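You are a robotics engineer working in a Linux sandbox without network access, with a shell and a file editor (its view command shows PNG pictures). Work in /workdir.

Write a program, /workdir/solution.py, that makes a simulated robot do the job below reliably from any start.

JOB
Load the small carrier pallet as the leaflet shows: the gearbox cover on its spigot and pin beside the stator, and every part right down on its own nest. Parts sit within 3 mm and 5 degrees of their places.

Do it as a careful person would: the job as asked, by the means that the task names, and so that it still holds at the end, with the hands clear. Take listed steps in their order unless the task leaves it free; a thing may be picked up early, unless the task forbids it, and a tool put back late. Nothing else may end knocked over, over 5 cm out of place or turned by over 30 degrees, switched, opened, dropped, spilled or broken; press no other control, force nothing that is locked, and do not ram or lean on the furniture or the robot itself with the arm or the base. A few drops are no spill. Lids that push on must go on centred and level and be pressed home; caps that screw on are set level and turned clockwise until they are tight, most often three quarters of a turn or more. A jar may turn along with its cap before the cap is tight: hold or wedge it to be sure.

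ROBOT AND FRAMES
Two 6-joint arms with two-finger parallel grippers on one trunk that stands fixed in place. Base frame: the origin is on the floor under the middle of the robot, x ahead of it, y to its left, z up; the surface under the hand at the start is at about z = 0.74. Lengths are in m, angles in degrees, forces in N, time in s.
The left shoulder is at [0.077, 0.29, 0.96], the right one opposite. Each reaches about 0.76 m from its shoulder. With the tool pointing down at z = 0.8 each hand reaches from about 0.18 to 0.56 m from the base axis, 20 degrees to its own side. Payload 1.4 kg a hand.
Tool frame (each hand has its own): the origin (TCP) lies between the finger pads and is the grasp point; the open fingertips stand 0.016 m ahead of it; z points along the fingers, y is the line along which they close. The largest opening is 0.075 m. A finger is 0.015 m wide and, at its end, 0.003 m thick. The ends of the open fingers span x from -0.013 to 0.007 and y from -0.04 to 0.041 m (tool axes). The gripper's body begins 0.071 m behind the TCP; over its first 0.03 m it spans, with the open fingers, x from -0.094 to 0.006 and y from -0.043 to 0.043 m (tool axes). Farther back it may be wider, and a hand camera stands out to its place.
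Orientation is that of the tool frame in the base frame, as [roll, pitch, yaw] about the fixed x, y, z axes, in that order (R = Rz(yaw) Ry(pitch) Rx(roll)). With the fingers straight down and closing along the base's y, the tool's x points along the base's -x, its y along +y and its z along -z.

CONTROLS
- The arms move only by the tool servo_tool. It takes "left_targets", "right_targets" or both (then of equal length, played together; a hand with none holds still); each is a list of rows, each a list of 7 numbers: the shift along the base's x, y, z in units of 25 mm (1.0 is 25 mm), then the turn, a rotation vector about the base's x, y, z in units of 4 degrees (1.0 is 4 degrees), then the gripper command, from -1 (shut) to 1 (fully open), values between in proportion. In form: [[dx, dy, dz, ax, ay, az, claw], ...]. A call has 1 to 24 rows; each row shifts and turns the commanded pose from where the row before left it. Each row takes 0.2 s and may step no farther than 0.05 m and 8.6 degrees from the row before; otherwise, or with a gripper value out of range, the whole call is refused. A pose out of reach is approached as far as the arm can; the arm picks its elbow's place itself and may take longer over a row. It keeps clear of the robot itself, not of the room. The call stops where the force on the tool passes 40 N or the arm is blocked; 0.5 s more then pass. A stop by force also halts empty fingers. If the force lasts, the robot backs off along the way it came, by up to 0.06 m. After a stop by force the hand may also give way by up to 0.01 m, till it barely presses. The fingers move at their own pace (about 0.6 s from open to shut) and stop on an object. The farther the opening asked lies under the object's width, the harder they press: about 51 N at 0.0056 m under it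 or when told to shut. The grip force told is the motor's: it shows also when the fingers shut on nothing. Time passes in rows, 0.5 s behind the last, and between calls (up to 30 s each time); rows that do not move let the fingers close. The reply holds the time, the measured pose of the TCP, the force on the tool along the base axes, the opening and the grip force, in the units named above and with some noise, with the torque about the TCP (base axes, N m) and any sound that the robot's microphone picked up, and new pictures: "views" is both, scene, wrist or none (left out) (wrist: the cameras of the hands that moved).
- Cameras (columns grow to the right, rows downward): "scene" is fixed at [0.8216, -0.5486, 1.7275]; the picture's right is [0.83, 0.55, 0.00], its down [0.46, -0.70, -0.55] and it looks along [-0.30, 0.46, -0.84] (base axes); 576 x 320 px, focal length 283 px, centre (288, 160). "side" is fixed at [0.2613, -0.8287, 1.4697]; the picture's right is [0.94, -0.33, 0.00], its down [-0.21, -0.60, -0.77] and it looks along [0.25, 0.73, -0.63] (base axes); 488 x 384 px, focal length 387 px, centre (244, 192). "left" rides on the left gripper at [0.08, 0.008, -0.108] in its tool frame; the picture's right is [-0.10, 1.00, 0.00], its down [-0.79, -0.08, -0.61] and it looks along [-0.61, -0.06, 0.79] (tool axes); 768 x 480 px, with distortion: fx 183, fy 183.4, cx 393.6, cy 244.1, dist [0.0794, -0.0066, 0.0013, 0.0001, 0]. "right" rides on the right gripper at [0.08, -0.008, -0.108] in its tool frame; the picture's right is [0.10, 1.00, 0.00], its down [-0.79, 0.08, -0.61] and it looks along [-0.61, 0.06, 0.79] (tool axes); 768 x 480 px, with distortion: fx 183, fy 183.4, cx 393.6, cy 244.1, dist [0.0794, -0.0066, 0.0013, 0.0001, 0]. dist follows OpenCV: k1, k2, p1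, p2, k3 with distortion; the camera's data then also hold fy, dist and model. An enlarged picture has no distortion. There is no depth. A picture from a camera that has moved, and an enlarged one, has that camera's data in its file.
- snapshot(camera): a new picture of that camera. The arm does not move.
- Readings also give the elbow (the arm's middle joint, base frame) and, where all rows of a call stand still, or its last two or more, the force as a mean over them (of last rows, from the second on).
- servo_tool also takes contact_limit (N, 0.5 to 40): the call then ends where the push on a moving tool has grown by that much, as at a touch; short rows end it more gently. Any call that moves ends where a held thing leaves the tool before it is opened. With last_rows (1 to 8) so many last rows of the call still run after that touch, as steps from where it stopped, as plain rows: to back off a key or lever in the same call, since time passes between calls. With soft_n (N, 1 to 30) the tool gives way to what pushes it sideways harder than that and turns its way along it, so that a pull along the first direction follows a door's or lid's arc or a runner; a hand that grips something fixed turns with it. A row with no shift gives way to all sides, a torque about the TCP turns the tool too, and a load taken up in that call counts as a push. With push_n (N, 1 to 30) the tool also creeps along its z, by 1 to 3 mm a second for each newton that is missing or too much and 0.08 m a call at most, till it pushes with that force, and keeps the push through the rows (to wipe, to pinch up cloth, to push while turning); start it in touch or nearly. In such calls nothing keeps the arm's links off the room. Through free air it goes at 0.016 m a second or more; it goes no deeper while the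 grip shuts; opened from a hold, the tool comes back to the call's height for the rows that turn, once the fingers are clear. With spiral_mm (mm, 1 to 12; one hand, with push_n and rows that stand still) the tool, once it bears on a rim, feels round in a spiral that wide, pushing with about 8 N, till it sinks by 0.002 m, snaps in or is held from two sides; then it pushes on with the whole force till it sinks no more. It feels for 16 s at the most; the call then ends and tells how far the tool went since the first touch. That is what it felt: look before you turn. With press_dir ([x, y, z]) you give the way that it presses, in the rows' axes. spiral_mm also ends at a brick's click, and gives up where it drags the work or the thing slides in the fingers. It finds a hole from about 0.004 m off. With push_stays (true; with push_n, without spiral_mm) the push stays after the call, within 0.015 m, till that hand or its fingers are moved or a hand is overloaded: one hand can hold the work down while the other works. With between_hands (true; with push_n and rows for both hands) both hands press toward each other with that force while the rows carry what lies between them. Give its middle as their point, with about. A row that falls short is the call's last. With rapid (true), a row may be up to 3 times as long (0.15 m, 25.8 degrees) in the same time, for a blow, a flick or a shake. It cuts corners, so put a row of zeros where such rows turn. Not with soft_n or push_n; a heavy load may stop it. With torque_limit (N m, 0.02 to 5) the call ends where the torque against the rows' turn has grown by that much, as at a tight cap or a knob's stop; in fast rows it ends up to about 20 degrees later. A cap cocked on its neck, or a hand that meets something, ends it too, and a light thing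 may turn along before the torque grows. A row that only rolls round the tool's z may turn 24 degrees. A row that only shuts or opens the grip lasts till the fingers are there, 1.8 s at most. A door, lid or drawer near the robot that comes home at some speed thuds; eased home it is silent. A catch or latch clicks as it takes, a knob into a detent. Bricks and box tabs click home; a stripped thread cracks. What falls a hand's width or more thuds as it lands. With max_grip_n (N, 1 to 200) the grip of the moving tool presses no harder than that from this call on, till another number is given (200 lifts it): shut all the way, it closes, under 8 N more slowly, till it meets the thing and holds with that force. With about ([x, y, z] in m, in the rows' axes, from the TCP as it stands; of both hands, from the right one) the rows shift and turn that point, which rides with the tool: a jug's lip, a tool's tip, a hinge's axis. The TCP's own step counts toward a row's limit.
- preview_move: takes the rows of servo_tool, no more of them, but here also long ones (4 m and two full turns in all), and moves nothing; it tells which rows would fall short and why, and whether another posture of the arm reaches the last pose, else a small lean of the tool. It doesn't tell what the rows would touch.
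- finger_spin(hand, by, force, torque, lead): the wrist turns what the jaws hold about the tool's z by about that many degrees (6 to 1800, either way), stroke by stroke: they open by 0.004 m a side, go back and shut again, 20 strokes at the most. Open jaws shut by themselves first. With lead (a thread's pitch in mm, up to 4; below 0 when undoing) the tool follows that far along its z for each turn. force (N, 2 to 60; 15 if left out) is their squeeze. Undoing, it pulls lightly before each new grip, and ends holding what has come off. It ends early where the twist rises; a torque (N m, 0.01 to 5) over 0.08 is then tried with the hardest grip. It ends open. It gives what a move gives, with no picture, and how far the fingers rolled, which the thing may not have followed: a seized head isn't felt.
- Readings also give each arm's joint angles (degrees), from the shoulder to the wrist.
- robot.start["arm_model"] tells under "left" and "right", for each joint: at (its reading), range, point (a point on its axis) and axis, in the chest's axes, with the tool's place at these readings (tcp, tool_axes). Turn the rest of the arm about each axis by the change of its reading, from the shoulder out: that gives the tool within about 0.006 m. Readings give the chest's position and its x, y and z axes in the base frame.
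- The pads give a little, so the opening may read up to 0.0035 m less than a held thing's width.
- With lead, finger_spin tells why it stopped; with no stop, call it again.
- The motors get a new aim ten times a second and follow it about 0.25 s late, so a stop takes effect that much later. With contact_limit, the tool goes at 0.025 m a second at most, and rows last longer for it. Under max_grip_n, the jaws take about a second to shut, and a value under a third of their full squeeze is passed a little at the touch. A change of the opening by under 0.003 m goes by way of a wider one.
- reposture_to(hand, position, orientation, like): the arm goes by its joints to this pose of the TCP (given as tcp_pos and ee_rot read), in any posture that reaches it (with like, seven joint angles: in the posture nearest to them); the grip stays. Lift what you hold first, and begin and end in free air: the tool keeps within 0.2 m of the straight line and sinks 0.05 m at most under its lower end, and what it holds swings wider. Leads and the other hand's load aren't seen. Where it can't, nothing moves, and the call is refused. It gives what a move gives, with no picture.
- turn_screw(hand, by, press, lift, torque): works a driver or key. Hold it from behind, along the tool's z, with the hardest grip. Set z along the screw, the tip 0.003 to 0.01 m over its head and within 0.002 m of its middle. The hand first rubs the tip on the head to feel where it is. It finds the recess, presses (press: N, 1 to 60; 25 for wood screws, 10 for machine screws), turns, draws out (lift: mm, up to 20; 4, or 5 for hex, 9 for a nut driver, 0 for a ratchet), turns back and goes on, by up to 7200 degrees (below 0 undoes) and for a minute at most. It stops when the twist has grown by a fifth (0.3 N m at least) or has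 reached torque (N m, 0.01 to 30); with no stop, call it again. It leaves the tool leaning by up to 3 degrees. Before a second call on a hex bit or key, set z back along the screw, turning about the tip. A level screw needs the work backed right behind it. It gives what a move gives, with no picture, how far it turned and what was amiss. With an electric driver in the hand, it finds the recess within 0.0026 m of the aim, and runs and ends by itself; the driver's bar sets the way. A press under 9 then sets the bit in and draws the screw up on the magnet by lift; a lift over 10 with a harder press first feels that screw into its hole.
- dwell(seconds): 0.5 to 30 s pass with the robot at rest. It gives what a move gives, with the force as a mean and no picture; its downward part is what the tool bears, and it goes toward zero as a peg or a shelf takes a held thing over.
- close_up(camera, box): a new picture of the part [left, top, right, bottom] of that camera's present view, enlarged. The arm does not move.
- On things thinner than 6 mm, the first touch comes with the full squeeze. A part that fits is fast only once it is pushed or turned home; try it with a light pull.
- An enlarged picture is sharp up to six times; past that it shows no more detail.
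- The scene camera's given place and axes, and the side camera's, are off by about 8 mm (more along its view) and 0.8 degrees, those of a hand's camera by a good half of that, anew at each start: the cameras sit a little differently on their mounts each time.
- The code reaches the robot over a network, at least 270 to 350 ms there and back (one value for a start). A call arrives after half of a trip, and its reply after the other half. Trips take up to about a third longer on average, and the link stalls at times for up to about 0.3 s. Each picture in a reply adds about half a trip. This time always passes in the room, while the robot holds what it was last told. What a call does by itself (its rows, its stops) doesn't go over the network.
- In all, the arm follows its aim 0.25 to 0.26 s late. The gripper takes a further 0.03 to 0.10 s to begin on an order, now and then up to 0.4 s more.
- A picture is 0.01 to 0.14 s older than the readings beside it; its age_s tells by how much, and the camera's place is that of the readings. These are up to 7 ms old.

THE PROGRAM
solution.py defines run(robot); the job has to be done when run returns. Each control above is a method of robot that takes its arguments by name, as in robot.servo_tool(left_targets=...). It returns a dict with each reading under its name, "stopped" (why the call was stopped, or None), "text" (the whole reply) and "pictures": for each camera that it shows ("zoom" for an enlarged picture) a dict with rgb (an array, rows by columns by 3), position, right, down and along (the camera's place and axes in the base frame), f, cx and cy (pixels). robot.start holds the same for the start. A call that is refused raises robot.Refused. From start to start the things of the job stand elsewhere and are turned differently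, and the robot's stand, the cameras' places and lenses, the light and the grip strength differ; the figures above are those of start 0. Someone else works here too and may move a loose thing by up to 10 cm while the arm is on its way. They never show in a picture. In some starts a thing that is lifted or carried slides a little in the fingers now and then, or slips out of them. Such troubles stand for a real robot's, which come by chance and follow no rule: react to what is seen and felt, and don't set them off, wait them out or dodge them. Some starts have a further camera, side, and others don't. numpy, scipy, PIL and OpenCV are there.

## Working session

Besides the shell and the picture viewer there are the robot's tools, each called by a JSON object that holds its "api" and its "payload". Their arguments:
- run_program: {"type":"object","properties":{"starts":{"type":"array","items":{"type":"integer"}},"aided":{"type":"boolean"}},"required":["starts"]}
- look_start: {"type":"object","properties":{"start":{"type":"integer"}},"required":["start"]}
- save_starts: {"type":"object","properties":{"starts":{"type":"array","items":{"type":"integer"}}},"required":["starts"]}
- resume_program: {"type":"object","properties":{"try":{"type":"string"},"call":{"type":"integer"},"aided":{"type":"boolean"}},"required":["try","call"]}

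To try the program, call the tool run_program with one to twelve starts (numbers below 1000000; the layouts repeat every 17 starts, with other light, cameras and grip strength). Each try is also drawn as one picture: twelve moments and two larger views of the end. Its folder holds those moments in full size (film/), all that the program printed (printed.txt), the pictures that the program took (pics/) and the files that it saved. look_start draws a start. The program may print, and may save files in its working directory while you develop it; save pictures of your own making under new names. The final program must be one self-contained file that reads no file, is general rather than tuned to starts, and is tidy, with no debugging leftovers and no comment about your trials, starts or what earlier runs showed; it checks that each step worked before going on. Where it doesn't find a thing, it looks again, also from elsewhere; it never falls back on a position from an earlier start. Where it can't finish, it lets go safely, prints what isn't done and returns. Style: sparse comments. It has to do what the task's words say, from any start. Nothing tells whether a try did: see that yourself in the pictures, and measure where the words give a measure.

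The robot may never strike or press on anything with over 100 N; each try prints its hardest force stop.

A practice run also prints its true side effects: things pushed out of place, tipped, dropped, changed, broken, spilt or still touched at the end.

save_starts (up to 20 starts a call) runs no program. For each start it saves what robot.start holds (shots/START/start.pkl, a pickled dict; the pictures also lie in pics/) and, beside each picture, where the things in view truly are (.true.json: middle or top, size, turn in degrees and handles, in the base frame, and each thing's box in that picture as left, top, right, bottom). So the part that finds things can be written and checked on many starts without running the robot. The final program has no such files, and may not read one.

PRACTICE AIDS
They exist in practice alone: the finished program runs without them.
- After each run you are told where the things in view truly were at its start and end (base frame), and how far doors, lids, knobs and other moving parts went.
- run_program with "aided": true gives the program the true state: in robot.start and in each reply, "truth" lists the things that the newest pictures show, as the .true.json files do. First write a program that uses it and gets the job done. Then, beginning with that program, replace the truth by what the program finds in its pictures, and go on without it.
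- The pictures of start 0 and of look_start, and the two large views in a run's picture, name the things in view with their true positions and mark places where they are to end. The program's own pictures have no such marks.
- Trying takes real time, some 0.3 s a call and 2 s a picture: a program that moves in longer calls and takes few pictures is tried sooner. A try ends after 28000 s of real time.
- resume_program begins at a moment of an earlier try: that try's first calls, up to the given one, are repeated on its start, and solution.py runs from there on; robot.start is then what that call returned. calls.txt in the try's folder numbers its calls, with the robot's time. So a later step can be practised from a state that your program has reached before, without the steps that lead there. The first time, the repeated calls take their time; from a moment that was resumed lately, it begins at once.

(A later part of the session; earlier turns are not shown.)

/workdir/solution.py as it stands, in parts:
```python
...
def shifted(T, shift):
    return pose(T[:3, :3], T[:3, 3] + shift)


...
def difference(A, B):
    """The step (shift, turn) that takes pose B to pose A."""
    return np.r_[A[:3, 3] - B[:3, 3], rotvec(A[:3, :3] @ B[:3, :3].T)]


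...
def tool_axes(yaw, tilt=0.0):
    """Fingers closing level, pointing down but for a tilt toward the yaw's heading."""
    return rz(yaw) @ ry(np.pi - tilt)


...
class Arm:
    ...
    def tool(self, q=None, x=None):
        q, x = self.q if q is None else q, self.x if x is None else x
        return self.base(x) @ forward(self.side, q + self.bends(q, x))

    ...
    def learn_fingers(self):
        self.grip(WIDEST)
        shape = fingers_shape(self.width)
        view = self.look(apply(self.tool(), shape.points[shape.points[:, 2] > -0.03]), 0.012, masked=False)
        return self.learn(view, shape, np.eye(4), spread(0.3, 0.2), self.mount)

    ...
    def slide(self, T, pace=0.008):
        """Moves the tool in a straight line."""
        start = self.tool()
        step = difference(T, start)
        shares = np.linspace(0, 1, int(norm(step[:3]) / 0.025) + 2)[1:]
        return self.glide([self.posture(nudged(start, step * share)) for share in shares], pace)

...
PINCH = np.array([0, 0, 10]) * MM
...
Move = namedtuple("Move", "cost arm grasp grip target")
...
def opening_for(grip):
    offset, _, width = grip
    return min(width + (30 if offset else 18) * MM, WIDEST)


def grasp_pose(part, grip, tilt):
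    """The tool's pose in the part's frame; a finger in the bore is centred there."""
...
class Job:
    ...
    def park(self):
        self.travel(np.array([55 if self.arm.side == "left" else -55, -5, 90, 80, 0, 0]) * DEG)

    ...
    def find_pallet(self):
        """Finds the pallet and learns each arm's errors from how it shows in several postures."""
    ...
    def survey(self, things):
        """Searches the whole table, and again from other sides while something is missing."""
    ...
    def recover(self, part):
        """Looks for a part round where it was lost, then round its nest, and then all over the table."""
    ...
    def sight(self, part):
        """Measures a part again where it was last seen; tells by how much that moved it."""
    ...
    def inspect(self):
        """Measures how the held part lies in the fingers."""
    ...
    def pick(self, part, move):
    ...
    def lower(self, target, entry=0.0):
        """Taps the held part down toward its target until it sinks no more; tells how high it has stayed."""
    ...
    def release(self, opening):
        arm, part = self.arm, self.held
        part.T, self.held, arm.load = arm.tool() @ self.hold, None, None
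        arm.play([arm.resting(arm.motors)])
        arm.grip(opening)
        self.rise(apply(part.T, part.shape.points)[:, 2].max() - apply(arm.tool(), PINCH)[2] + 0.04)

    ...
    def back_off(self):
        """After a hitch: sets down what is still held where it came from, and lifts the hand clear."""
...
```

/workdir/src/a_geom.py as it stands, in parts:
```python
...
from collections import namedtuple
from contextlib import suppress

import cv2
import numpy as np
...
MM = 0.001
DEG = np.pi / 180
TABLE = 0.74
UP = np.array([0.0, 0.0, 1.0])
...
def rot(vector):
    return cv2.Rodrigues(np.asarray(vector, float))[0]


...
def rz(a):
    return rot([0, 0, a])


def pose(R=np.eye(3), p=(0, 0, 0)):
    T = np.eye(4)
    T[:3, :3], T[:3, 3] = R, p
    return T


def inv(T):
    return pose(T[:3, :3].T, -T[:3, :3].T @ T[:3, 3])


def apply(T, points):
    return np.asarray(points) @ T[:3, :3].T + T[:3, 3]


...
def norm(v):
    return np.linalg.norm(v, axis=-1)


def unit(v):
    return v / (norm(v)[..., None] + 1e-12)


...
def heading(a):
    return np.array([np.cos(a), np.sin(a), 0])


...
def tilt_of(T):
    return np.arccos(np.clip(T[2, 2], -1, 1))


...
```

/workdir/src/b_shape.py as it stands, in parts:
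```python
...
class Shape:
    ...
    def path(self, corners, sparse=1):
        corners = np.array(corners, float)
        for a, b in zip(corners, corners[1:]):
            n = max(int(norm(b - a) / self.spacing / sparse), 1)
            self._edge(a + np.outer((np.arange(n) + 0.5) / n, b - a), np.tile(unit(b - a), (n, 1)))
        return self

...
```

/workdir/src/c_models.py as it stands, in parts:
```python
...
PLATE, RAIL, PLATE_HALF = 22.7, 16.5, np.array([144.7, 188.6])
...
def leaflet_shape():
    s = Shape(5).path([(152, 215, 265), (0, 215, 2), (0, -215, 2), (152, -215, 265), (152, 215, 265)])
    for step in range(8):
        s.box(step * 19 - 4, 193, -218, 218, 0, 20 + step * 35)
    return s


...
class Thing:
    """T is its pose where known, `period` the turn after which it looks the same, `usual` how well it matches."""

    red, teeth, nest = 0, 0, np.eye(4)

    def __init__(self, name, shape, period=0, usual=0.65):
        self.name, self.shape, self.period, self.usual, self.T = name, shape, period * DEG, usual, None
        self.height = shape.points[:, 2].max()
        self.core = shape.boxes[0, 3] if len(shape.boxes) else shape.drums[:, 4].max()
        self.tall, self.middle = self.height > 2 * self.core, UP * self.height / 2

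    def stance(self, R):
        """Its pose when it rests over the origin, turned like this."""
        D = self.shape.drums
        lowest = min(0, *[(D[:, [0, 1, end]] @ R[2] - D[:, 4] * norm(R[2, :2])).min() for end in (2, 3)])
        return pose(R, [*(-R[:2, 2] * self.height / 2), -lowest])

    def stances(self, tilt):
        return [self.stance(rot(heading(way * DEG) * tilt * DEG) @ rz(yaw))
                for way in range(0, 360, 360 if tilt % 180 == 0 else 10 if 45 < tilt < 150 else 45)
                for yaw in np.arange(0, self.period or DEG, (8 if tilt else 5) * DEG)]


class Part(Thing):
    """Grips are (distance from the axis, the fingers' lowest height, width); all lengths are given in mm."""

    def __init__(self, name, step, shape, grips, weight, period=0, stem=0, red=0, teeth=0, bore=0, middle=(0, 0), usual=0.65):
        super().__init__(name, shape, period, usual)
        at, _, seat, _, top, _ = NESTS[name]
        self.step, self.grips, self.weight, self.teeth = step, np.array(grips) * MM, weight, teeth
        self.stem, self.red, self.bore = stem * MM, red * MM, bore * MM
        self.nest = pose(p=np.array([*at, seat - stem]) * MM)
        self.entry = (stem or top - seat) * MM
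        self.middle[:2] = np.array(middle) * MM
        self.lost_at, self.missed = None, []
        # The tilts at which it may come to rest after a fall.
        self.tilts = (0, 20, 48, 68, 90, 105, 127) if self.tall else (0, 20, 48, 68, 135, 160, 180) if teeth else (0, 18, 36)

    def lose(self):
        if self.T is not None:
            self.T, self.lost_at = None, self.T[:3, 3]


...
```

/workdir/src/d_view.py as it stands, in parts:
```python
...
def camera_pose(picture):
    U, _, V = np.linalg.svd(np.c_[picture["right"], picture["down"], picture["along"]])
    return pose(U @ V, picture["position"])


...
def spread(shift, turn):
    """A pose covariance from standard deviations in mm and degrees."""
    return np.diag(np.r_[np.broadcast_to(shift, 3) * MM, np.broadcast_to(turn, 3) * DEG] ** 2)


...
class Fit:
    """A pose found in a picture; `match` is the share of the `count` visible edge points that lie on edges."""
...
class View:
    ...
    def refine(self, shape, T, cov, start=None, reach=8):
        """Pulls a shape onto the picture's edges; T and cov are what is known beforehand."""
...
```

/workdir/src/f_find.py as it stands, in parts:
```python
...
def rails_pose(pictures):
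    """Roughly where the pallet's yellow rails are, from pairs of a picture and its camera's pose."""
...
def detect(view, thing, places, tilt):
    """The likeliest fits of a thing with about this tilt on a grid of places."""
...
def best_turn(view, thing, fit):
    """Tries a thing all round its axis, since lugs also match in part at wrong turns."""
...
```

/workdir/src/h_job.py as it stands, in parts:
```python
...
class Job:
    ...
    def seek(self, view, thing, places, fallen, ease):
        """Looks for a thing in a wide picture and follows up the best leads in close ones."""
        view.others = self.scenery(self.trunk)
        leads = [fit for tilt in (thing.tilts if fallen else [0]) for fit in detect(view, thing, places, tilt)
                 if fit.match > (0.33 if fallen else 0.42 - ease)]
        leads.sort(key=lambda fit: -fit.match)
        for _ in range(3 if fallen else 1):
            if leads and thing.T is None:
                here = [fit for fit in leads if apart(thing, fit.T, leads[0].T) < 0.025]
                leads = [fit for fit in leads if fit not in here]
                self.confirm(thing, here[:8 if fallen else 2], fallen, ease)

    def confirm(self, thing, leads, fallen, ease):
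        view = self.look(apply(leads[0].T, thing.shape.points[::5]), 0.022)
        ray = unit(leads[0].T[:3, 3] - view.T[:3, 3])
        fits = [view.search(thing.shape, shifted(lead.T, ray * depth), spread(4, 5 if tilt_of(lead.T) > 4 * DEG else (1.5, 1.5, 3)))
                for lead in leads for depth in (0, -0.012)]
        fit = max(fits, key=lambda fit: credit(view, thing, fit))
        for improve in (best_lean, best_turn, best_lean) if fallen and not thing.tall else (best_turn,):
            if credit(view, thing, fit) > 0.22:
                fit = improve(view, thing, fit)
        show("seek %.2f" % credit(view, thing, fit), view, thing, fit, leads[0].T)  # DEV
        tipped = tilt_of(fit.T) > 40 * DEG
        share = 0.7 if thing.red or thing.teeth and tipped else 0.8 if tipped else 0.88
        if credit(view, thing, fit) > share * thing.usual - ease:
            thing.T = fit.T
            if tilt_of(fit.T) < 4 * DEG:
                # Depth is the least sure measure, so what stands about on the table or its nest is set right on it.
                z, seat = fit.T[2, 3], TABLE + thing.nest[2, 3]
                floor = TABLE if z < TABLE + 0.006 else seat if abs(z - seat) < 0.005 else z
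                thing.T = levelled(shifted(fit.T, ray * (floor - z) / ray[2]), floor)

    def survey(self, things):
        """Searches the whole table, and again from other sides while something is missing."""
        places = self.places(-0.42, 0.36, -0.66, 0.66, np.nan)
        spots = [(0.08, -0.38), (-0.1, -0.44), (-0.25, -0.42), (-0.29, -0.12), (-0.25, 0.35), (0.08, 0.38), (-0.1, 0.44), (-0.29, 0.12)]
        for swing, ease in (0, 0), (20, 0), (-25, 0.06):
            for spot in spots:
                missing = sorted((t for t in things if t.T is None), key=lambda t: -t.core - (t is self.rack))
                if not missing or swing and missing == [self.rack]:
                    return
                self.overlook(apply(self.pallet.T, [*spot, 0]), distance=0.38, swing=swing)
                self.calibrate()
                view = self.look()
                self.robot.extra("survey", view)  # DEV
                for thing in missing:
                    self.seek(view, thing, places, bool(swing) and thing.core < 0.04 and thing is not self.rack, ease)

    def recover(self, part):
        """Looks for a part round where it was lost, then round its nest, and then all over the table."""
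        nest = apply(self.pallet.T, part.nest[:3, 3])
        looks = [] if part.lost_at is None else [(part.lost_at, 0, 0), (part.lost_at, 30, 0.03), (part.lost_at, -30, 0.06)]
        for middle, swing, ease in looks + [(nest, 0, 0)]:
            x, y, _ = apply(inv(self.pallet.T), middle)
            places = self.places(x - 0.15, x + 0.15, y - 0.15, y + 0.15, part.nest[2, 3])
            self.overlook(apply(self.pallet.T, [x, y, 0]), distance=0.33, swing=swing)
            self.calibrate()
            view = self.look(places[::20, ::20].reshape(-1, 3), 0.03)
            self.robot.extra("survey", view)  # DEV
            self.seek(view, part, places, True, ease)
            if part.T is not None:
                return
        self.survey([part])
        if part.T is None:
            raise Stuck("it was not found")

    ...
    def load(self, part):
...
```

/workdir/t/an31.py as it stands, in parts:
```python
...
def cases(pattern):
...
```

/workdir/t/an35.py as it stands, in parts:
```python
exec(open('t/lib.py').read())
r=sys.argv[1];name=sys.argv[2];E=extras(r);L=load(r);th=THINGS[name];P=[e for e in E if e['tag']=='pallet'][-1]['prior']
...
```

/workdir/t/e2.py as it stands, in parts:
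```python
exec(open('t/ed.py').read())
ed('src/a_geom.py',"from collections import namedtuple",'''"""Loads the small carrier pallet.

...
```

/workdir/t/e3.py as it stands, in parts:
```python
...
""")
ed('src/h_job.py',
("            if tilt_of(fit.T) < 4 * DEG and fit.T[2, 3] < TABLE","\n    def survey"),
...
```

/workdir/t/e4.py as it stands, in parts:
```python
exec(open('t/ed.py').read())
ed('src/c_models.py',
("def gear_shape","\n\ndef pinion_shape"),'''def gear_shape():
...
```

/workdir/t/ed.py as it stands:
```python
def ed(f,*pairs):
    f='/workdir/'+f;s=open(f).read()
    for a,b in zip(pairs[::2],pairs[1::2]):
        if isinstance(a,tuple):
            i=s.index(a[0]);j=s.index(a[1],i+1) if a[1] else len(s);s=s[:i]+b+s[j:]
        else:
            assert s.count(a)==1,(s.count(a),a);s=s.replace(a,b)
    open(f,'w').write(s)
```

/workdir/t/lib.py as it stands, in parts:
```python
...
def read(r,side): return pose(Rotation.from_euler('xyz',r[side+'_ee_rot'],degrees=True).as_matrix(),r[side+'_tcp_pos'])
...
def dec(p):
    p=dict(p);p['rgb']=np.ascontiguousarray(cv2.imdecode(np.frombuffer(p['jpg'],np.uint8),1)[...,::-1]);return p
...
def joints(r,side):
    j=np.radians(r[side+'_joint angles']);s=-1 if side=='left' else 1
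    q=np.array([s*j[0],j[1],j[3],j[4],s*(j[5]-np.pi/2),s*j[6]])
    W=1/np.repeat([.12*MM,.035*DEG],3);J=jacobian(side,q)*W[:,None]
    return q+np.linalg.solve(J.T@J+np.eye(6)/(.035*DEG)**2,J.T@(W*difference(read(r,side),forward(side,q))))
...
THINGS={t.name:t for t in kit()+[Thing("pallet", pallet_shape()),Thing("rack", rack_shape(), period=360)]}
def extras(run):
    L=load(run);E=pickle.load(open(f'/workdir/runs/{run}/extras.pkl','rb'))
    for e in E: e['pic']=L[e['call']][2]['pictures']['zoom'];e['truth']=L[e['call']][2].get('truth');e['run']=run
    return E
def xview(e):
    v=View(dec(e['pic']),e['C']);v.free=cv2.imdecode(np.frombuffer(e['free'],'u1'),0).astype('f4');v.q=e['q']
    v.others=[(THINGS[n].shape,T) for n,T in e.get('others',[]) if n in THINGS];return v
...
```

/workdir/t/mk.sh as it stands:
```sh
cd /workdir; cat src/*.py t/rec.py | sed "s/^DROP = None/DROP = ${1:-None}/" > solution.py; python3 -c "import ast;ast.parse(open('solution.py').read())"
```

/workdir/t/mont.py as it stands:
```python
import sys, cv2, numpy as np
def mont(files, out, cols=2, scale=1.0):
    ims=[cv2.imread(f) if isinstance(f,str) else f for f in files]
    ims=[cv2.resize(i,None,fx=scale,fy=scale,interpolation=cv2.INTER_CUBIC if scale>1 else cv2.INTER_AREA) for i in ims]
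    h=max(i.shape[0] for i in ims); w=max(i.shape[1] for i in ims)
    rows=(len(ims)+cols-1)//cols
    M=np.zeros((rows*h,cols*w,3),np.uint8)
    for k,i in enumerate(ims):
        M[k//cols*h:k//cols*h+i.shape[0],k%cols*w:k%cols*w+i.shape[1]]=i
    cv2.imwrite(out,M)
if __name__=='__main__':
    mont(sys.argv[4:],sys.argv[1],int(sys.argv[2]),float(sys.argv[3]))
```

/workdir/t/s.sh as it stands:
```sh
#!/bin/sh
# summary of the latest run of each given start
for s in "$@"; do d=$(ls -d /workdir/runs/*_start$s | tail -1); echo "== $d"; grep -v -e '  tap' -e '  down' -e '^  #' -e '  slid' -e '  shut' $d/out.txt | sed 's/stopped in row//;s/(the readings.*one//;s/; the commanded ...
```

View /workdir/t/a.png

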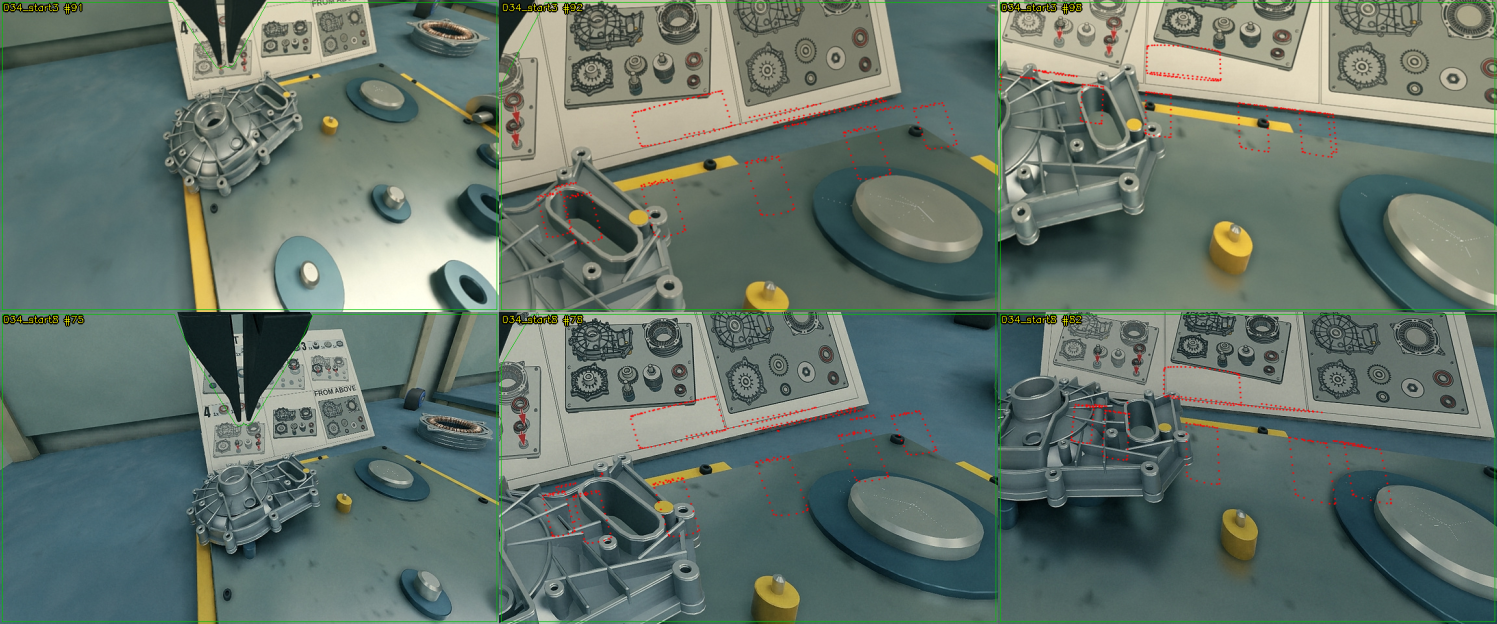

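```bash
cd /workdir && cat > t/an36.py <<'EOF'
exec(open('t/an31.py').read().split("if __name__")[0])
from copy import copy
def rounded(th):
    t=copy(th);s=t.shape=copy(th.shape);t.period=0
    keep=abs((s.points[:,:2]*s.tangents[:,:2]).sum(1))<1e-9
    s.points,s.tangents,s.sides=s.points[keep],s.tangents[keep],s.sides[norm(s.sides[:,:2])==0]
    return t
for pat in sys.argv[2:]:
  for r,name,c0,c1 in cases(pat):
    if name not in sys.argv[1]: continue
    E=extras(r);L=load(r);th=THINGS[name];P=[e for e in E if e['tag']=='pallet'][-1]['prior']
    tp=[t for l in L[:30] for t in l[2].get('truth') or [] if t['name']=='small carrier pallet']
    W=pose(rz((tp[0]['yaw']+90)*DEG),[*tp[0]['centre'][:2],TABLE])@inv(P)
    job=Job.__new__(Job);job.pallet=THINGS['pallet'];job.pallet.T=P
    for e in [e for e in E if e['tag']=='survey' and c0<=e['call']<=c1][:2]:
        t=[t for l in L[:e['call']+1] for t in l[2].get('truth') or [] if all(w in t['name'].split() for w in name.split())][-1]
        c=apply(inv(W),t['centre']);x,y,_=apply(inv(P),c)
        places=job.places(x-.15,x+.15,y-.15,y+.15,PLATE*MM+.004)
        v=xview(e);t0=time.time()
        v.others.append((leaflet_shape(),P@pose(p=[.187,0,0])))
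        fits=sorted([f for tilt in (0,10,20) for f in detect(v,rounded(th),places,tilt)],key=lambda f:-f.match)
        D=lambda f:norm(apply(f.T,th.middle)-c)/MM
        S=lambda f:'%.2f d%d t%d,'%(f.match,D(f),tilt_of(f.T)/DEG)
        print(r,name,e['call'],'tilt',t['tilt'],'|',*[S(f) for f in fits[:3]],'| false',*[S(f) for f in fits if D(f)>55][:1],'%.0fs'%(time.time()-t0),end=' -> ')
        if fits:
          f=v.refine(th.shape,fits[0].T,spread(1,1),reach=2.5)
          for g in best_turn,best_lean,best_turn,best_lean: f=g(v,th,f);print(S(f),end=' ')
        print(flush=True)
EOF
(python3 t/an36.py cover '03[14]_*' > t/o1.txt 2>&1 &) ; python3 t/an36.py stator,shield '03[134]_*' > t/o2.txt 2>&1; sleep 8; cat t/o1.txt t/o2.txt
```

```text
034_start3 cover 91 tilt 11 | 0.72 d11 t11, 0.72 d11 t10, 0.72 d11 t10, | false 0.55 d65 t23, 2s -> 0.66 d5 t11, 0.67 d5 t11, 0.67 d5 t11, 0.67 d5 t11, 
034_start3 cover 97 tilt 11 | 0.75 d12 t11, 0.74 d14 t11, 0.73 d14 t11, | false 0.47 d113 t5, 2s -> 0.61 d6 t11, 0.61 d6 t11, 0.61 d6 t11, 0.61 d6 t11, 
034_start8 cover 75 tilt 10 | 0.75 d9 t9, 0.75 d9 t10, 0.75 d8 t10, | false 0.55 d172 t25, 2s -> 0.67 d6 t10, 0.67 d6 t10, 0.67 d6 t10, 0.67 d6 t10, 
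034_start8 cover 81 tilt 10 | 0.73 d10 t10, 0.73 d9 t10, 0.72 d9 t10, | false 0.64 d157 t24, 1s -> 0.60 d5 t10, 0.60 d5 t10, 0.61 d5 t10, 0.61 d5 t10, 
031_start10 shield 335 tilt 0 | 0.66 d4 t2, 0.64 d4 t3, 0.47 d6 t9, | false 0.17 d199 t18, 1s -> 0.72 d3 t0, 0.72 d3 t0, 0.72 d3 t0, 0.72 d3 t0, 
031_start10 shield 358 tilt 16 | 0.42 d6 t20, 0.27 d16 t22, 0.26 d14 t13, | false 0.23 d157 t23, 1s -> 0.49 d5 t16, 0.66 d1 t15, 0.66 d1 t15, 0.66 d1 t15, 
031_start10 shield 361 tilt 16 | 0.35 d10 t16, 0.29 d12 t18, 0.27 d6 t19, | false 0.18 d155 t17, 1s -> 0.37 d1 t14, 0.51 d5 t15, 0.64 d5 t14, 0.65 d3 t19, 
031_start10 shield 381 tilt 16 | 0.36 d12 t23, 0.29 d12 t16, 0.28 d15 t13, | false 0.23 d153 t22, 1s -> 0.35 d3 t23, 0.66 d2 t14, 0.66 d2 t14, 0.66 d2 t15, 
031_start10 shield 384 tilt 16 | 0.39 d9 t19, 0.29 d12 t18, 0.27 d15 t17, | false 0.21 d110 t23, 1s -> 0.42 d2 t17, 0.67 d2 t15, 0.67 d2 t15, 0.67 d2 t15, 
031_start11 stator 118 tilt 14 | 0.78 d2 t13, 0.59 d8 t13, 0.57 d7 t18, | false 0.35 d137 t8, 2s -> 0.77 d2 t13, 0.77 d2 t13, 0.77 d2 t13, 0.77 d2 t13, 
031_start9 shield 369 tilt 17 | 0.26 d17 t19, 0.24 d21 t0, 0.24 d18 t17, | false 0.22 d144 t23, 1s -> 0.24 d8 t19, 0.62 d1 t16, 0.62 d1 t16, 0.62 d1 t16, 
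031_start9 shield 372 tilt 17 | 0.29 d15 t19, 0.26 d11 t20, 0.25 d10 t12, | false 0.18 d145 t19, 1s -> 0.38 d5 t19, 0.60 d2 t20, 0.61 d3 t20, 0.61 d3 t20, 
033_start7 shield 159 tilt 18 | 0.36 d10 t25, 0.36 d8 t14, 0.30 d5 t17, | false 0.20 d156 t19, 1s -> 0.40 d9 t25, 0.73 d1 t17, 0.73 d1 t17, 0.73 d1 t17, 
033_start7 shield 163 tilt 18 | 0.26 d14 t19, 0.26 d14 t12, 0.26 d13 t19, | false 0.15 d168 t8, 1s -> 0.46 d2 t18, 0.71 d1 t17, 0.72 d1 t17, 0.72 d1 t17, 
034_start11 stator 162 tilt 16 | 0.70 d3 t15, 0.60 d4 t17, 0.50 d7 t9, | false 0.33 d147 t23, 2s -> 0.76 d3 t15, 0.76 d3 t15, 0.76 d3 t15, 0.76 d3 t15, 
034_start12 shield 313 tilt 14 | 0.44 d7 t11, 0.44 d4 t19, 0.36 d11 t21, | false 0.22 d175 t20, 1s -> 0.50 d7 t9, 0.68 d3 t11, 0.68 d3 t11, 0.72 d0 t13, 
034_start13 shield 568 tilt 19 | 0.69 d2 t20, 0.63 d9 t15, 0.57 d6 t13, | false 0.34 d180 t25, 1s -> 0.69 d1 t18, 0.69 d1 t18, 0.69 d1 t18, 0.69 d1 t18, 
034_start15 stator 152 tilt 18 | 0.59 d2 t18, 0.47 d3 t20, 0.47 d4 t20, | false 0.32 d137 t21, 2s -> 0.77 d2 t18, 0.77 d2 t18, 0.77 d2 t18, 0.77 d2 t18, 
```

```bash
cd /workdir && python3 - <<'EOF'
import sys; sys.path.insert(0,'t')
from ed import ed
ed('src/a_geom.py','from contextlib import suppress\n','from contextlib import suppress\nfrom copy import copy\n')
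ed('src/c_models.py',
('    def stances(','class Part('),'''    def stances(self, tilt):
        return [self.stance(rot(heading(way * DEG) * tilt * DEG) @ rz(yaw))
                for way in range(0, 360, 360 if tilt % 180 == 0 else 10 if 45 < tilt < 150 else 45)
                for yaw in np.arange(0, self.period or DEG, 5 * DEG)]

    def rounded(self):
        """The thing with only those edges that look the same at any turn."""
        thing, s = copy(self), copy(self.shape)
        keep = abs((s.points * s.tangents)[:, :2].sum(1)) < 1e-9
        s.points, s.tangents, s.sides = s.points[keep], s.tangents[keep], s.sides[norm(s.sides[:, :2]) == 0]
        thing.shape, thing.period = s, 0
        return thing


''',
'''    """T is its pose where known, `period` the turn after which it looks the same, `usual` how well it matches."""

    red, teeth, nest = 0, 0, np.eye(4)
''','''    """T is its pose where known, `period` the turn after which it looks the same, `usual` how well it matches."""

    red, teeth, tilts, nest = 0, 0, (0,), np.eye(4)
''',
'(0, 18, 36)','(0, 10, 20, 32)')
ed('src/h_job.py',
('        leads = [fit for tilt in (thing.tilts','        leads.sort'),'''        model, tilts, least = (thing.rounded(), thing.tilts, 0.33) if fallen else (thing, (0,), 0.42 - ease)
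        leads = [fit for tilt in tilts for fit in detect(view, model, places, tilt) if fit.match > least]
''',
'''                self.confirm(thing, here[:8 if fallen else 2], fallen, ease)
''','''                here = [best_turn(view, thing, Fit(fit.T, fit.cov)) for fit in here[:8]] if fallen else here[:2]
                self.confirm(thing, here, fallen, ease)
''',
'> share * thing.usual - ease:','> max(share * thing.usual, 0.48) - ease:',
'bool(swing) and thing.core < 0.04 and thing is not self.rack','bool(swing) and thing is not self.rack',
'''            places = self.places(x - 0.15, x + 0.15, y - 0.15, y + 0.15, part.nest[2, 3])
''','''            places = np.vstack([self.places(x - 0.15, x + 0.15, y - 0.15, y + 0.15, z) for z in (0, (PLATE * MM + part.nest[2, 3]) / 2)])
''')
EOF
sh t/mk.sh "{0:0.0,'shield':1,'stator':1}"; grep -n -B3 -A3 '^DROP' runs/034_start8/out.txt | cut -c1-80; N=60 t/s.sh 13
```

```text
31-      tap [0. 0.2 0.1 0.4 -0. -0. ] [0. 0. 0.5 0.2 -0. -0. ] [-0.1 0.7 0.3 0.
32-  shut [0.5 0.5 0.3 -0. 0. 0.1] 39.2
33-  #65 held w39.2 cover m0.58 n383 [-0.7 -1.2 0.1 0. -0.3 -0.2] truth [723. 44
34:DROP cover 46 ([0.664, 0.175, 0.798], 0.755, 10)
35-cover: it slipped out of the fingers
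36-  #74 pallet m0.56 n800 [-0. -0.2 -0.1 0. -0.1 0. ]
37-  #76 seek 0.31 cover m0.31 n376 [22.6 4.5 -11.5 -61.6 -1.1 -86.3] truth [664
== /workdir/runs/034_start13
plan cover 16.5/5.0 here 3.3 left tilt 55 [0 40.] [20 420 0 85.]
plan cover 3.7/2.8 here 1.1 left tilt 45 [0 40.] [69 105 38 0.]
  settle 12 [0.4 -0.1 0.3 -0 0.2 0.1]
  hooked [-2.6 1.3 -5.5 -0 0.6 0.2] [1 77 46 1 4 -86.] 52
  pulled [-3.8 2.2 -7.4 -0.1 1 0.6] [0.1 1.3 1.5 5.4 -0.4 0.6]
plan stator 12.8/5.7 here 3.1 right tilt 50 [-42.5 26 ] [69 -105 27 0.]
stator: it has turned too far in the fingers
plan stator 16.4/5.7 here 3.1 right tilt 50 [-42.5 26 ] [69 -105 27 0.]
STOP  2 (right hand): the force on the tool passed its limit at 40 N  [1.1 77.8 36.7 23.7 34.9 34.9]
stator: it has turned too far in the fingers
plan stator 17.3/5.7 here 3.1 right tilt 50 [-42.5 26 ] [69 -105 27 0.]
stator: it has turned too far in the fingers
plan stator 15.3/5.7 here 3.1 right tilt 50 [-42.5 26 ] [69 -105 27 0.]
  settle 11 [-0.8 0.3 -1.4 0 -0.4 0.3]
stator: it has turned too far in the fingers
plan stator 18.2/5.7 here 3.1 right tilt 50 [42.5 26 ] [-220 -540 0 -85.]
  settle 9 [1.4 -0.5 -0.3 0 -0.1 -0.1]
plan stator 5.0/2.9 here 0.3 right tilt 50 [-42.5 26 ] [69 -105 27 0.]
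stator: it has turned too far in the fingers
plan stator 5.0/2.9 here 0.3 right tilt 50 [-42.5 26 ] [69 -105 27 0.]
  settle 8 [-0.5 -0.1 -1.2 -0.3 0.9 -0.1]
plan gear 3.0/1.5 here 0.4 right tilt 40 [0 30.] [-51 8 30 25.]
DROP gear 89 ([0.582, -0.033, 0.775], 0.762, 0)
gear: it slipped out of the fingers
plan gear 3.3/2.8 here 1.7 left tilt 35 [0 30.] [-51 8 30 10.]
STOP  2 (left hand): the force on the tool passed its limit at 40 N  [-33.4 63.3 54.5 23.4 0.5 2.7]
plan rotor 1.4/1.1 here 0.2 right tilt 25 [0 54.] [-83 -70 24 35.]
plan shield 1.1/1.0 here 0.3 left tilt 15 [0 30.] [-75 118 34 0.]
DROP shield 102 ([0.483, 0.261, 0.772], 0.739, 19)
shield: it slipped out of the fingers
plan shield 1.5/1.3 here 0.6 left tilt 15 [0 30.] [-75 118 34 0.]
plan wide bearing 3.2/3.1 here 1.2 right tilt 25 [0 47.] [-49 -148 30 45.]
DROP wide bearing 91 ([0.532, -0.195, 0.747], 0.74, 0)
wide bearing: it slipped out of the fingers
plan wide bearing 3.4/3.1 here 1.2 right tilt 25 [0 47.] [-49 -148 30 -45.]
plan narrow bearing 2.7/2.6 here 0.9 right tilt 10 [0 35.] [-113 -148 30 20.]
DROP narrow bearing 12 ([0.521, -0.192, 0.745], 0.74, 0)
narrow bearing: it slipped out of the fingers
plan narrow bearing 2.9/2.9 here 1.2 right tilt 15 [0 35.] [-113 -148 30 -35.]
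plan pinion 1.0/0.8 here 0.2 left tilt 15 [0 14.] [-115 8 24 20.]
The pallet is loaded.
cpu 328
```

```bash
cd /workdir && grep -e 'stator' -e shut runs/034_start13/out.txt | grep -v sight | cut -c1-150 | head -48; grep -c 'turned too far' runs/0[23]*/out.txt runs/029*/printed.txt | grep -v ':0'
```

```text
  #30 seek 0.72 stator m0.72 n593 [1.7 -0.3 -1.5 0. 0.2 -0.1] truth [787. -330.] 0 -144.0 0
  shut [-1. -0.4 -1.5 -0.2 -0.2 0.1] 38.8
  shut [0.5 -0.4 0.1 -0.1 0.2 0.1] 38.8
  #160 seek 0.73 stator m0.73 n568 [0.9 -0.2 -0.8 -0.1 0. -0. ] truth [740. -332.] 0 -148.0 0
plan stator 12.8/5.7 here 3.1 right tilt 50 [-42.5 26. ] [69. -105. 27. 0.] [1. 73. 42. 21. 34. 34.] [18. 66. 51. 9. 3. 4.]
  shut [-1.5 -1.2 -0.4 -0.3 -0.5 0.1] 27.7
  #177 held w27.0 stator m0.62 n453 [3.5 -4.3 -1. -4.3 -3. -3.3] truth [736. -335.] 14 -152.0 4
  #179 held w27.0 stator m0.57 n463 [1.2 0.4 -0.4 0.2 -1.2 -0.4] truth [678. -57.] 66 -90.0 1
stator: it has turned too far in the fingers
  #196 seek 0.74 stator m0.74 n565 [0.7 -0.3 -1. -0.2 0.2 0. ] truth [742. -337.] 0 -148.0 0
plan stator 16.4/5.7 here 3.1 right tilt 50 [-42.5 26. ] [69. -105. 27. 0.] [1. 74. 40. 22. 34. 34.] [18. 67. 51. 9. 3. 4.]
  shut [0.1 -1.1 -1. -0.2 -0.7 -0. ] 27.7
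  #220 held w27.0 stator m0.64 n451 [1.8 -4.6 -0.1 -4.7 -3. -2.6] truth [735. -339.] 15 -151.0 5
  #222 held w27.0 stator m0.56 n452 [0.1 0.1 -0.1 0. -0.1 -0.1] truth [675. -59.] 58 -90.0 1
stator: it has turned too far in the fingers
  #247 seek 0.75 stator m0.75 n564 [0.8 -0. -1. -0.2 0.2 0. ] truth [741. -339.] 0 -149.0 0
plan stator 17.3/5.7 here 3.1 right tilt 50 [-42.5 26. ] [69. -105. 27. 0.] [0. 74. 40. 23. 34. 34.] [18. 67. 51. 10. 3. 4.]
  shut [-1.2 -0.9 0. -0.2 0. -0.3] 27.7
  #262 held w27.0 stator m0.63 n458 [4. -5.3 -1.2 -5.4 -4.1 -4.8] truth [740. -342.] 17 -153.0 6
  #264 held w27.0 stator m0.57 n453 [1. 0.4 -0.4 0.2 -1. -0.5] truth [672. -61.] 67 -90.0 1
stator: it has turned too far in the fingers
  #278 seek 0.75 stator m0.75 n561 [0.8 -0. -0.8 -0.1 0.1 0.1] truth [740. -342.] 0 -149.0 0
plan stator 15.3/5.7 here 3.1 right tilt 50 [-42.5 26. ] [69. -105. 27. 0.] [0. 74. 40. 22. 34. 34.] [18. 67. 50. 10. 3. 4.]
  shut [-1.7 -0.7 -1.7 -0.2 -0.4 0. ] 27.0
  #301 held w27.0 stator m0.62 n444 [2.9 -3.8 -0.3 -2.4 -1.8 -3.6] truth [734. -345.] 18 -152.0 2
  #303 held w26.6 stator m0.57 n459 [2.2 0.7 -0.7 0.2 -2.2 -0.9] truth [685. -56.] 66 -91.0 1
stator: it has turned too far in the fingers
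  #319 seek 0.74 stator m0.74 n571 [1. -1. -1.1 -0.2 0. 0.1] truth [740. -343.] 0 -150.0 0
plan stator 18.2/5.7 here 3.1 right tilt 50 [42.5 26. ] [-220. -540. 0. -85.] [-6. 71. 48. 14. -25. -23.] [-34. 21. 146. -33. -28. -26.]
  shut [0.6 0.4 -1.1 0.2 -0. 0.1] 27.4
  #342 held w27.4 stator m0.64 n406 [-1.1 2.5 0.3 0.1 -0.3 -0.3] truth [736. -341.] 21 -150.0 2
  #345 held w27.4 stator m0.63 n404 [0.1 -0.1 -0.1 -0. -0.1 -0.2] truth [395. -489.] 26 -175.0 1
  #350 held w27.4 stator m0.64 n409 [-0.2 0.1 0.1 0. -0. 0.1] truth [400. -490.] 6 -174.0 1
plan stator 5.0/2.9 here 0.3 right tilt 50 [-42.5 26. ] [69. -105. 27. 0.] [-21. 22. 143. -22. 40. 43.] [19. 66. 52. 10. 8. 8.]
  shut [-2.3 0.3 -1.3 -0.1 0.5 -0.3] 27.4
  #370 held w27.0 stator m0.65 n453 [1.5 -6.6 -0.6 -5.7 -0.8 -4.1] truth [393. -492.] 15 -178.0 5
  #373 held w27.0 stator m0.58 n455 [0.2 0.2 -0.1 0. -0.1 0. ] truth [678. -59.] 60 -89.0 2
stator: it has turned too far in the fingers
  #390 seek 0.84 stator m0.84 n390 [-0.1 -0.1 -0.3 0.2 0.2 0. ] truth [401. -492.] 0 -176.0 0
plan stator 5.0/2.9 here 0.3 right tilt 50 [-42.5 26. ] [69. -105. 27. 0.] [-20. 22. 141. -19. 42. 46.] [19. 66. 52. 9. 8. 8.]
  shut [-1.6 -0.4 0.5 -0.2 0.7 -0. ] 28.1
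  #399 held w27.7 stator m0.62 n414 [-0.3 -2.4 0. -2.8 -0.4 0.2] truth [394. -491.] 18 -176.0 3
  #402 held w27.7 stator m0.58 n417 [0.5 0.1 -0.2 -0.1 -0.4 -0.1] truth [687. -57.] 64 -89.0 2
  #409 held w27.7 stator m0.55 n435 [0.5 0.1 -0. 0.1 -0.7 -0.4] truth [690. -57.] 42 -90.0 0
  shut [-0.8 0.2 -1.1 0. 0.1 0.2] 29.3
  shut [0.9 -1.2 0.6 -0.2 0. 0. ] 29.3
  shut [-0.7 1. 0.4 -0.1 0.2 0. ] 53.2
  shut [0.9 0.4 -0.9 0. 0. -0.2] 28.9
runs/027_start30/out.txt:1
runs/034_start13/out.txt:5
runs/029_start100/printed.txt:2
```

```bash
cd /workdir && cat > t/an37.py <<'EOF'
exec(open('t/lib.py').read())
import re
np.set_printoptions(precision=0)
rows=[]
for d in sorted(glob.glob('runs/02[1-9]_*')+glob.glob('runs/03*')):
    try: lines=open(d+'/out.txt').read().split('\n')
    except Exception: continue
    L=None
    for i,l in enumerate(lines):
        if l.startswith('plan stator') and '[' in l:
            L=L or load(d.split('/')[-1])
            A=[np.array(x.split(),float) for x in re.findall(r'\[([^\]]*)\]',l)];side=l.split()[5]
            j=[k for k in range(i+1,len(lines)) if lines[k].startswith('plan') or k==len(lines)-1][0]
            H=[x for x in lines[i:j] if ' held ' in x]
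            if not H: continue
            tot=np.zeros(3)
            for h in H:
                c=int(h.split()[0][1:]);r=[x[2] for x in L[:c] if 'clock' in x[2]][-1];R=read(r,side)[:3,:3]
                y=R[:,1]*[1,1,0];F=np.c_[np.cross(unit(y),UP),unit(y),UP]
                tot+=np.array(re.findall(r'\[([^\]]*)\]',h)[0].split(),float)[3:]@F
            s=np.sign(A[0][0])
            rows.append((int(l.split()[7]),d[5:].replace('_start','/'),'%+d'%s,tot*[s,1,s],A[3][2],round(joints(r,side)[2]/DEG),[x[8:22] for x in lines[i:j] if x.startswith('stator:')]))
for r in sorted(rows,key=lambda r:r[0]): print(*r)
EOF
python3 t/an37.py | sed 's/  */ /g;s/\.//g;s/\[\]//' | paste - - | column -t -s$'\t'
```

```text
bash: column: command not found
Traceback (most recent call last):
  File "/workdir/t/an37.py", line 18, in <module>
    c=int(h.split()[0][1:]);r=[x[2] for x in L[:c] if 'clock' in x[2]][-1];R=read(r,side)[:3,:3]
ValueError: invalid literal for int() with base 10: 'TOP'
```

```bash
cd /workdir && sed -i "s/if ' held ' in x\]/if ' held w' in x]/" t/an37.py; python3 t/an37.py | sed 's/  */ /g;s/\.//g;s/\[\]//' | paste - - -
```

```text
0 021/13 +1 [-0 0 6] 910 93 	25 031/4 -1 [-0 -0 1] 1080 106 	30 021/12 -1 [-0 -0 -0] 690 69 
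30 021/7 -1 [0 0 1] 580 56 	30 031/7 -1 [ 0 -0 0] 580 56 	30 034/12 -1 [ 0 -0 -1] 700 69 
35 021/7 +1 [ 0 -0 1] 650 65 	35 031/7 +1 [-0 -1 -0] 610 62 	40 021/11 -1 [ 0 -0 -1] 630 61 
40 021/12 -1 [ 0 -1 0] 580 55 	40 027/20 -1 [ 0 -2 0] 610 56 	40 027/22 -1 [ 0 -0 1] 600 59 
40 030/105 -1 [ 0 -1 1] 610 58 	40 030/107 -1 [ 1 -2 2] 590 56 	40 031/11 -1 [-0 -0 -1] 630 66 ['it slipped out']
40 031/11 -1 [ 0 -0 0] 630 62 	40 034/11 -1 [ 0 -0 1] 630 65 ['it slipped out']	40 034/11 -1 [ 0 -0 -0] 630 61 
40 034/12 -1 [ 0 -1 0] 590 57 	40 034/5 -1 [-0 0 2] 600 61 	45 021/16 -1 [ 2 2 -0] 720 77 ['it does not go']
45 027/19 -1 [ 0 -2 2] 500 46 	45 027/26 +1 [ 0 -0 2] 590 58 	45 030/111 +1 [-0 -0 0] 550 54 
45 031/16 -1 [ 1 -3 1] 790 80 	45 031/6 +1 [ 0 -1 -0] 810 80 	45 031/9 +1 [-0 -0 3] 570 57 
45 034/2 -1 [ 1 -2 -0] 500 45 	45 034/9 +1 [-0 -0 0] 570 56 	50 021/10 -1 [ 1 -7 2] 600 45 
50 021/13 -1 [ -1 -18 8] 530 25 ['it does not go']	50 021/13 -1 [-0 0 -1] 530 52 	50 021/14 +1 [-0 -0 1] 1490 150 
50 021/14 +1 [-0 -0 3] 600 62 	50 021/15 -1 [ 1 -2 4] 590 56 	50 021/16 -1 [10 31 -2] 730 92 ['it slipped out']
50 021/16 -1 [ 2 -8 3] 600 42 	50 027/13 -1 [ 0 -5 3] 520 41 	50 027/20 -1 [-0 -0 0] 1040 105 
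50 027/26 -1 [ 1 -2 2] 1490 146 	50 027/30 -1 [ 1 -7 3] 530 141 ['it slipped out']	50 027/30 -1 [ 0 -6 3] 510 36 ['it has turned ']
50 027/32 -1 [ 1 -7 3] 600 44 	50 030/100 -1 [ 1 -9 4] 600 40 	50 030/102 +1 [ 1 -2 1] 570 51 
50 030/105 -1 [-1 -1 -1] 1000 99 	50 030/110 +1 [ 1 -3 1] 630 55 	50 031/10 -1 [ 0 -0 0] 600 61 
50 031/16 -1 [ 0 -1 0] 610 59 	50 034/13 -1 [ 1 -6 4] 510 36 ['it has turned ']	50 034/13 -1 [ 1 -6 3] 510 37 ['it has turned ']
50 034/13 -1 [ 1 -8 5] 510 36 ['it has turned ']	50 034/13 -1 [ 1 -5 4] 500 38 ['it has turned ']	50 034/13 +1 [-0 -0 -0] 1460 145 
50 034/13 -1 [ 1 -6 4] 520 36 ['it has turned ']	50 034/13 -1 [ 0 -4 0] 520 44 	50 034/15 -1 [ 0 -7 3] 590 44 ['it slipped out']
50 034/15 -1 [ 1 -2 1] 620 59 	55 021/10 -1 [ 2 -5 2] 1130 118 	55 021/13 +1 [-0 -1 2] 1450 146 
55 027/13 +1 [ 0 -1 0] 1450 145 	55 027/16 +1 [ 0 -0 -0] 460 46 	55 027/22 +1 [-0 -0 1] 1190 120 
55 027/30 +1 [ 1 -3 1] 1450 145 	55 027/30 +1 [ 1 -1 1] 580 56 	55 030/107 +1 [ 0 -1 1] 1190 119 
55 030/111 -1 [ 0 -5 -1] 1520 149 	55 031/1 -1 [ 0 -0 -0] 950 95 	55 031/10 -1 [-0 -0 0] 1130 46 ['it does not sh']
55 031/10 -1 [ 2 -3 3] 1130 118 	55 031/9 -1 [ 1 -3 -1] 1520 151 	55 034/1 -1 [ 0 -1 -2] 950 94 
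55 034/5 +1 [ 0 -0 2] 1190 118 	55 034/9 -1 [ 1 -3 -1] 1520 151 	
```

```bash
cd /workdir && cat > t/exp17.py <<'EOF'
def _work(job):
    for arm in job.arms:
        job.arm = arm; job.park(); arm.learn_fingers()
    job.find_pallet()
    part = job.parts[1]
    job.survey([job.rack, *job.parts])
    _pr = print
    for tilt, lowest, ahead in EXP:
        try:
            if part.T is None: job.recover(part)
            t = tilt * DEG
            g = pose(rz(15 * DEG)) @ pose(tool_axes(0, t), [ahead * MM, -42.5 * MM, lowest * MM + .007 * np.sin(t) + .006 * np.cos(t)]) @ pose(p=-PINCH)
            arm = job.arms[1]; T0 = part.T if not hasattr(job, 'T0') else job.T0; job.T0 = T0
            job.pick(part, Move(0, arm, g, part.grips[1], None))
            w = arm.width
            arm.slide(shifted(arm.tool(), [0.02, 0, 0.02]), 0.02); arm.slide(shifted(T0, UP * 0.015) @ inv(job.hold), 0.02)
            job.inspect()
            G = pose(rz(-15 * DEG))
            print('EXP', tilt, lowest, ahead, 'w%.1f' % (w / MM), difference(G @ inv(job.hold) @ pose(p=PINCH), G @ g @ pose(p=PINCH)) / _U)
            job.lower(T0); job.release(opening_for(part.grips[1])); job.sight(part)
        except Hitch as h:
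            print('EXP', tilt, lowest, ahead, h); job.back_off()
Job.work = _work
EOF
sh t/mk.sh; (echo "EXP=[(50,28,6),(50,28,2),(50,24,7),(50,24,3),(50,21,6),(50,28,-1),(55,30,6),(55,25,4)]*2"; cat t/exp17.py) >> solution.py; python3 -c "
exec(open('t/lib.py').read())
p=THINGS['stator']
for t in 30,40,45,50,55,60: print(t,apply(grasp_pose(p,p.grips[1],t*DEG),PINCH)/MM)"
```

```text
30 [  2.543 -42.5    32.696]
40 [  4.199 -42.5    33.096]
45 [  4.357 -42.5    35.192]
50 [  4.461 -42.5    37.219]
55 [  4.511 -42.5    39.176]
60 [  6.235 -42.5    39.062]
```

{"api": "resume_program", "payload": {"try": "034_start13", "call": 389, "aided": true}}

```text
start 13: the program ran to its end; ended at 933 s after 25 calls; force stops 1, the hardest at 40 N; side effects: none; picture: runs/035_start13/film.png
truly, at the start (base frame, m): small gearbox cover middle [0.774, 0.434, 0.763], turned 35.0 degrees; small wound stator middle [0.787, -0.33, 0.762], turned -144.0 degrees; small end shield middle [0.499, 0.376, 0.756], turned -52.0 degrees; small drive gear middle [0.5, -0.262, 0.753], turned 154.0 degrees; pinion shaft middle [0.39, -0.056, 0.77], turned 153.0 degrees; finished rotor middle [0.402, -0.36, 0.782], turned -21.0 degrees; wide sealed bearing middle [0.54, -0.488, 0.747], turned 148.0 degrees; narrow sealed bearing middle [0.374, -0.266, 0.745], turned -46.0 degrees; small carrier pallet middle [0.62, 0.05, 0.766], turned -90.0 degrees
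truly, at the end (base frame, m): small gearbox cover middle [0.69, 0.133, 0.801], turned -90.0 degrees; small wound stator middle [0.401, -0.492, 0.762], turned -176.0 degrees; small end shield middle [0.499, 0.376, 0.756], turned -52.0 degrees; small drive gear middle [0.5, -0.262, 0.753], turned 154.0 degrees; finished rotor middle [0.402, -0.36, 0.782], turned -21.0 degrees; wide sealed bearing middle [0.54, -0.488, 0.747], turned 148.0 degrees; narrow sealed bearing middle [0.374, -0.266, 0.745], turned -46.0 degrees
 nest: cover, stator, gear, rotor, shield, wide bearing, narrow bearing, pinion
```

```bash
cd /workdir && cut -c1-220 runs/035_start13/out.txt; grep -n -e '#388' -e '#390' -e '#42[0-9]' -e '#36[0-9]' runs/034_start13/out.txt | cut -c1-80; python3 - <<'EOF'
exec(open('/workdir/t/lib.py').read())
for i,(n,k,r,_) in enumerate(load('035_start13')):
    if 'clock' in r: print(i,n,list(k)[:1],r['left_tcp_pos'],r['right_tcp_pos'],r['right_force'],r['left_force'],r['stopped'] and 'STOP')
EOF
```

```text
  #10 pallet m0.00 n676 [0. 0. 0. 0. 0. 0.]
  #12 pallet m0.00 n1310 [0. 0. 0. 0. 0. 0.]
  #14 pallet m0.00 n1341 [0. 0. 0. 0. 0. 0.]
  #16 pallet m0.00 n1330 [0. 0. 0. 0. 0. 0.]
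  #18 pallet m0.00 n1391 [0. 0. 0. 0. 0. 0.]
Stopped: the pallet was not found
Not on its nest: cover, stator, gear, rotor, shield, wide bearing, narrow bearing, pinion
cpu 7
314:  #361 sight stator m0.72 n523 [1.6 0.6 0.3 -0.2 -0.2 -0.1] truth [399. -490
315:  #363 sight stator m0.69 n498 [0.1 0.3 -0.4 -0.3 -0.3 0. ] truth [399. -490
342:  #388 pallet m0.66 n575 [-2.1 -0.5 1.1 0.2 0.2 0.3]
343:  #390 seek 0.84 stator m0.84 n390 [-0.1 -0.1 -0.3 0.2 0.2 0. ] truth [401. 
383:  #429 pallet m0.00 n96 [0. 0. 0. 0. 0. 0.]
0 start [] [0.2064, 0.5114, 1.062] [0.3898, -0.5115, 0.9675] [-2.1, 1.5, -1.6] [0.1, 0.3, 0.7] None
1 reposture_to ['hand'] [0.2067, 0.5112, 1.0622] [0.3899, -0.5115, 0.9675] [-2.5, 1.2, -0.3] [0.7, 0.3, 0.4] None
2 servo_tool ['left_targets'] [0.2066, 0.5098, 1.0609] [0.3899, -0.5115, 0.9674] [-3.0, 2.1, -0.1] [-0.7, -0.7, -2.6] None
4 reposture_to ['hand'] [0.2066, 0.5099, 1.061] [0.39, -0.5122, 0.9679] [1.0, -1.0, 1.1] [1.1, 0.5, 0.5] None
5 servo_tool ['right_targets'] [0.2066, 0.5099, 1.061] [0.2059, -0.5113, 1.0613] [1.3, -1.7, 0.6] [1.2, 0.3, 0.2] None
7 servo_tool ['right_targets'] [0.2066, 0.5099, 1.0611] [0.2064, -0.5108, 1.0613] [1.0, -1.9, 0.7] [0.0, 0.1, -0.8] None
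8 reposture_to ['hand'] [0.2065, 0.51, 1.0611] [0.2064, -0.5108, 1.0613] [0.0, -2.2, 1.0] [0.9, -0.5, -0.9] None
9 servo_tool ['left_targets'] [0.4902, 0.4336, 1.0149] [0.2064, -0.5108, 1.0613] [1.8, -1.8, 1.5] [-0.8, -0.3, 0.3] None
11 servo_tool ['left_targets'] [0.5205, 0.4014, 1.0179] [0.2066, -0.5107, 1.0613] [0.7, -1.9, 0.9] [1.5, 0.0, 1.0] None
13 servo_tool ['left_targets'] [0.4917, 0.469, 1.0048] [0.2065, -0.5107, 1.0613] [2.0, -1.2, 0.3] [-1.1, -0.8, -2.0] None
15 servo_tool ['left_targets'] [0.543, 0.3592, 1.0098] [0.2065, -0.5106, 1.0614] [0.9, -0.7, 0.8] [2.1, -0.3, 1.5] None
17 servo_tool ['left_targets'] [0.4807, 0.5119, 0.9958] [0.2065, -0.5105, 1.0614] [0.3, -0.7, 0.9] [4.3, 2.9, 0.6] None
19 servo_tool ['left_targets'] [0.4812, 0.5118, 1.0128] [0.2065, -0.5105, 1.0615] [1.0, -0.3, 0.3] [-1.5, -0.8, -0.6] None
20 servo_tool ['left_targets'] [0.2069, 0.5104, 1.0603] [0.2065, -0.5105, 1.0615] [1.1, -1.0, 0.5] [1.2, 0.5, 0.5] None
```

```bash
cd /workdir && python3 - <<'EOF'
exec(open('/workdir/t/lib.py').read())
L=load('035_start13');P=[dec(p) for p in L[0][2]['pictures'].values()]+[dec(L[10][2]['pictures']['zoom'])]
print(rails_pose([(p,camera_pose(p)) for p in P[:3]])[:3])
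ims=[]
for p in P:
    r,g,b=cv2.split(np.log(p['rgb'].astype('f4')+10));mask=(np.minimum(r,g)-b>0.5)&(abs(r-g-0.15)<0.3)&(r>4.4)
    im=p['rgb'][...,::-1].copy();im[mask]=(255,0,255);ims.append(im)
mont(ims,'t/a.png',2,.8)
EOF
```

```text
[[1.    0.    0.    0.595]
 [0.    1.    0.    0.48 ]
 [0.    0.    1.    0.74 ]]
```

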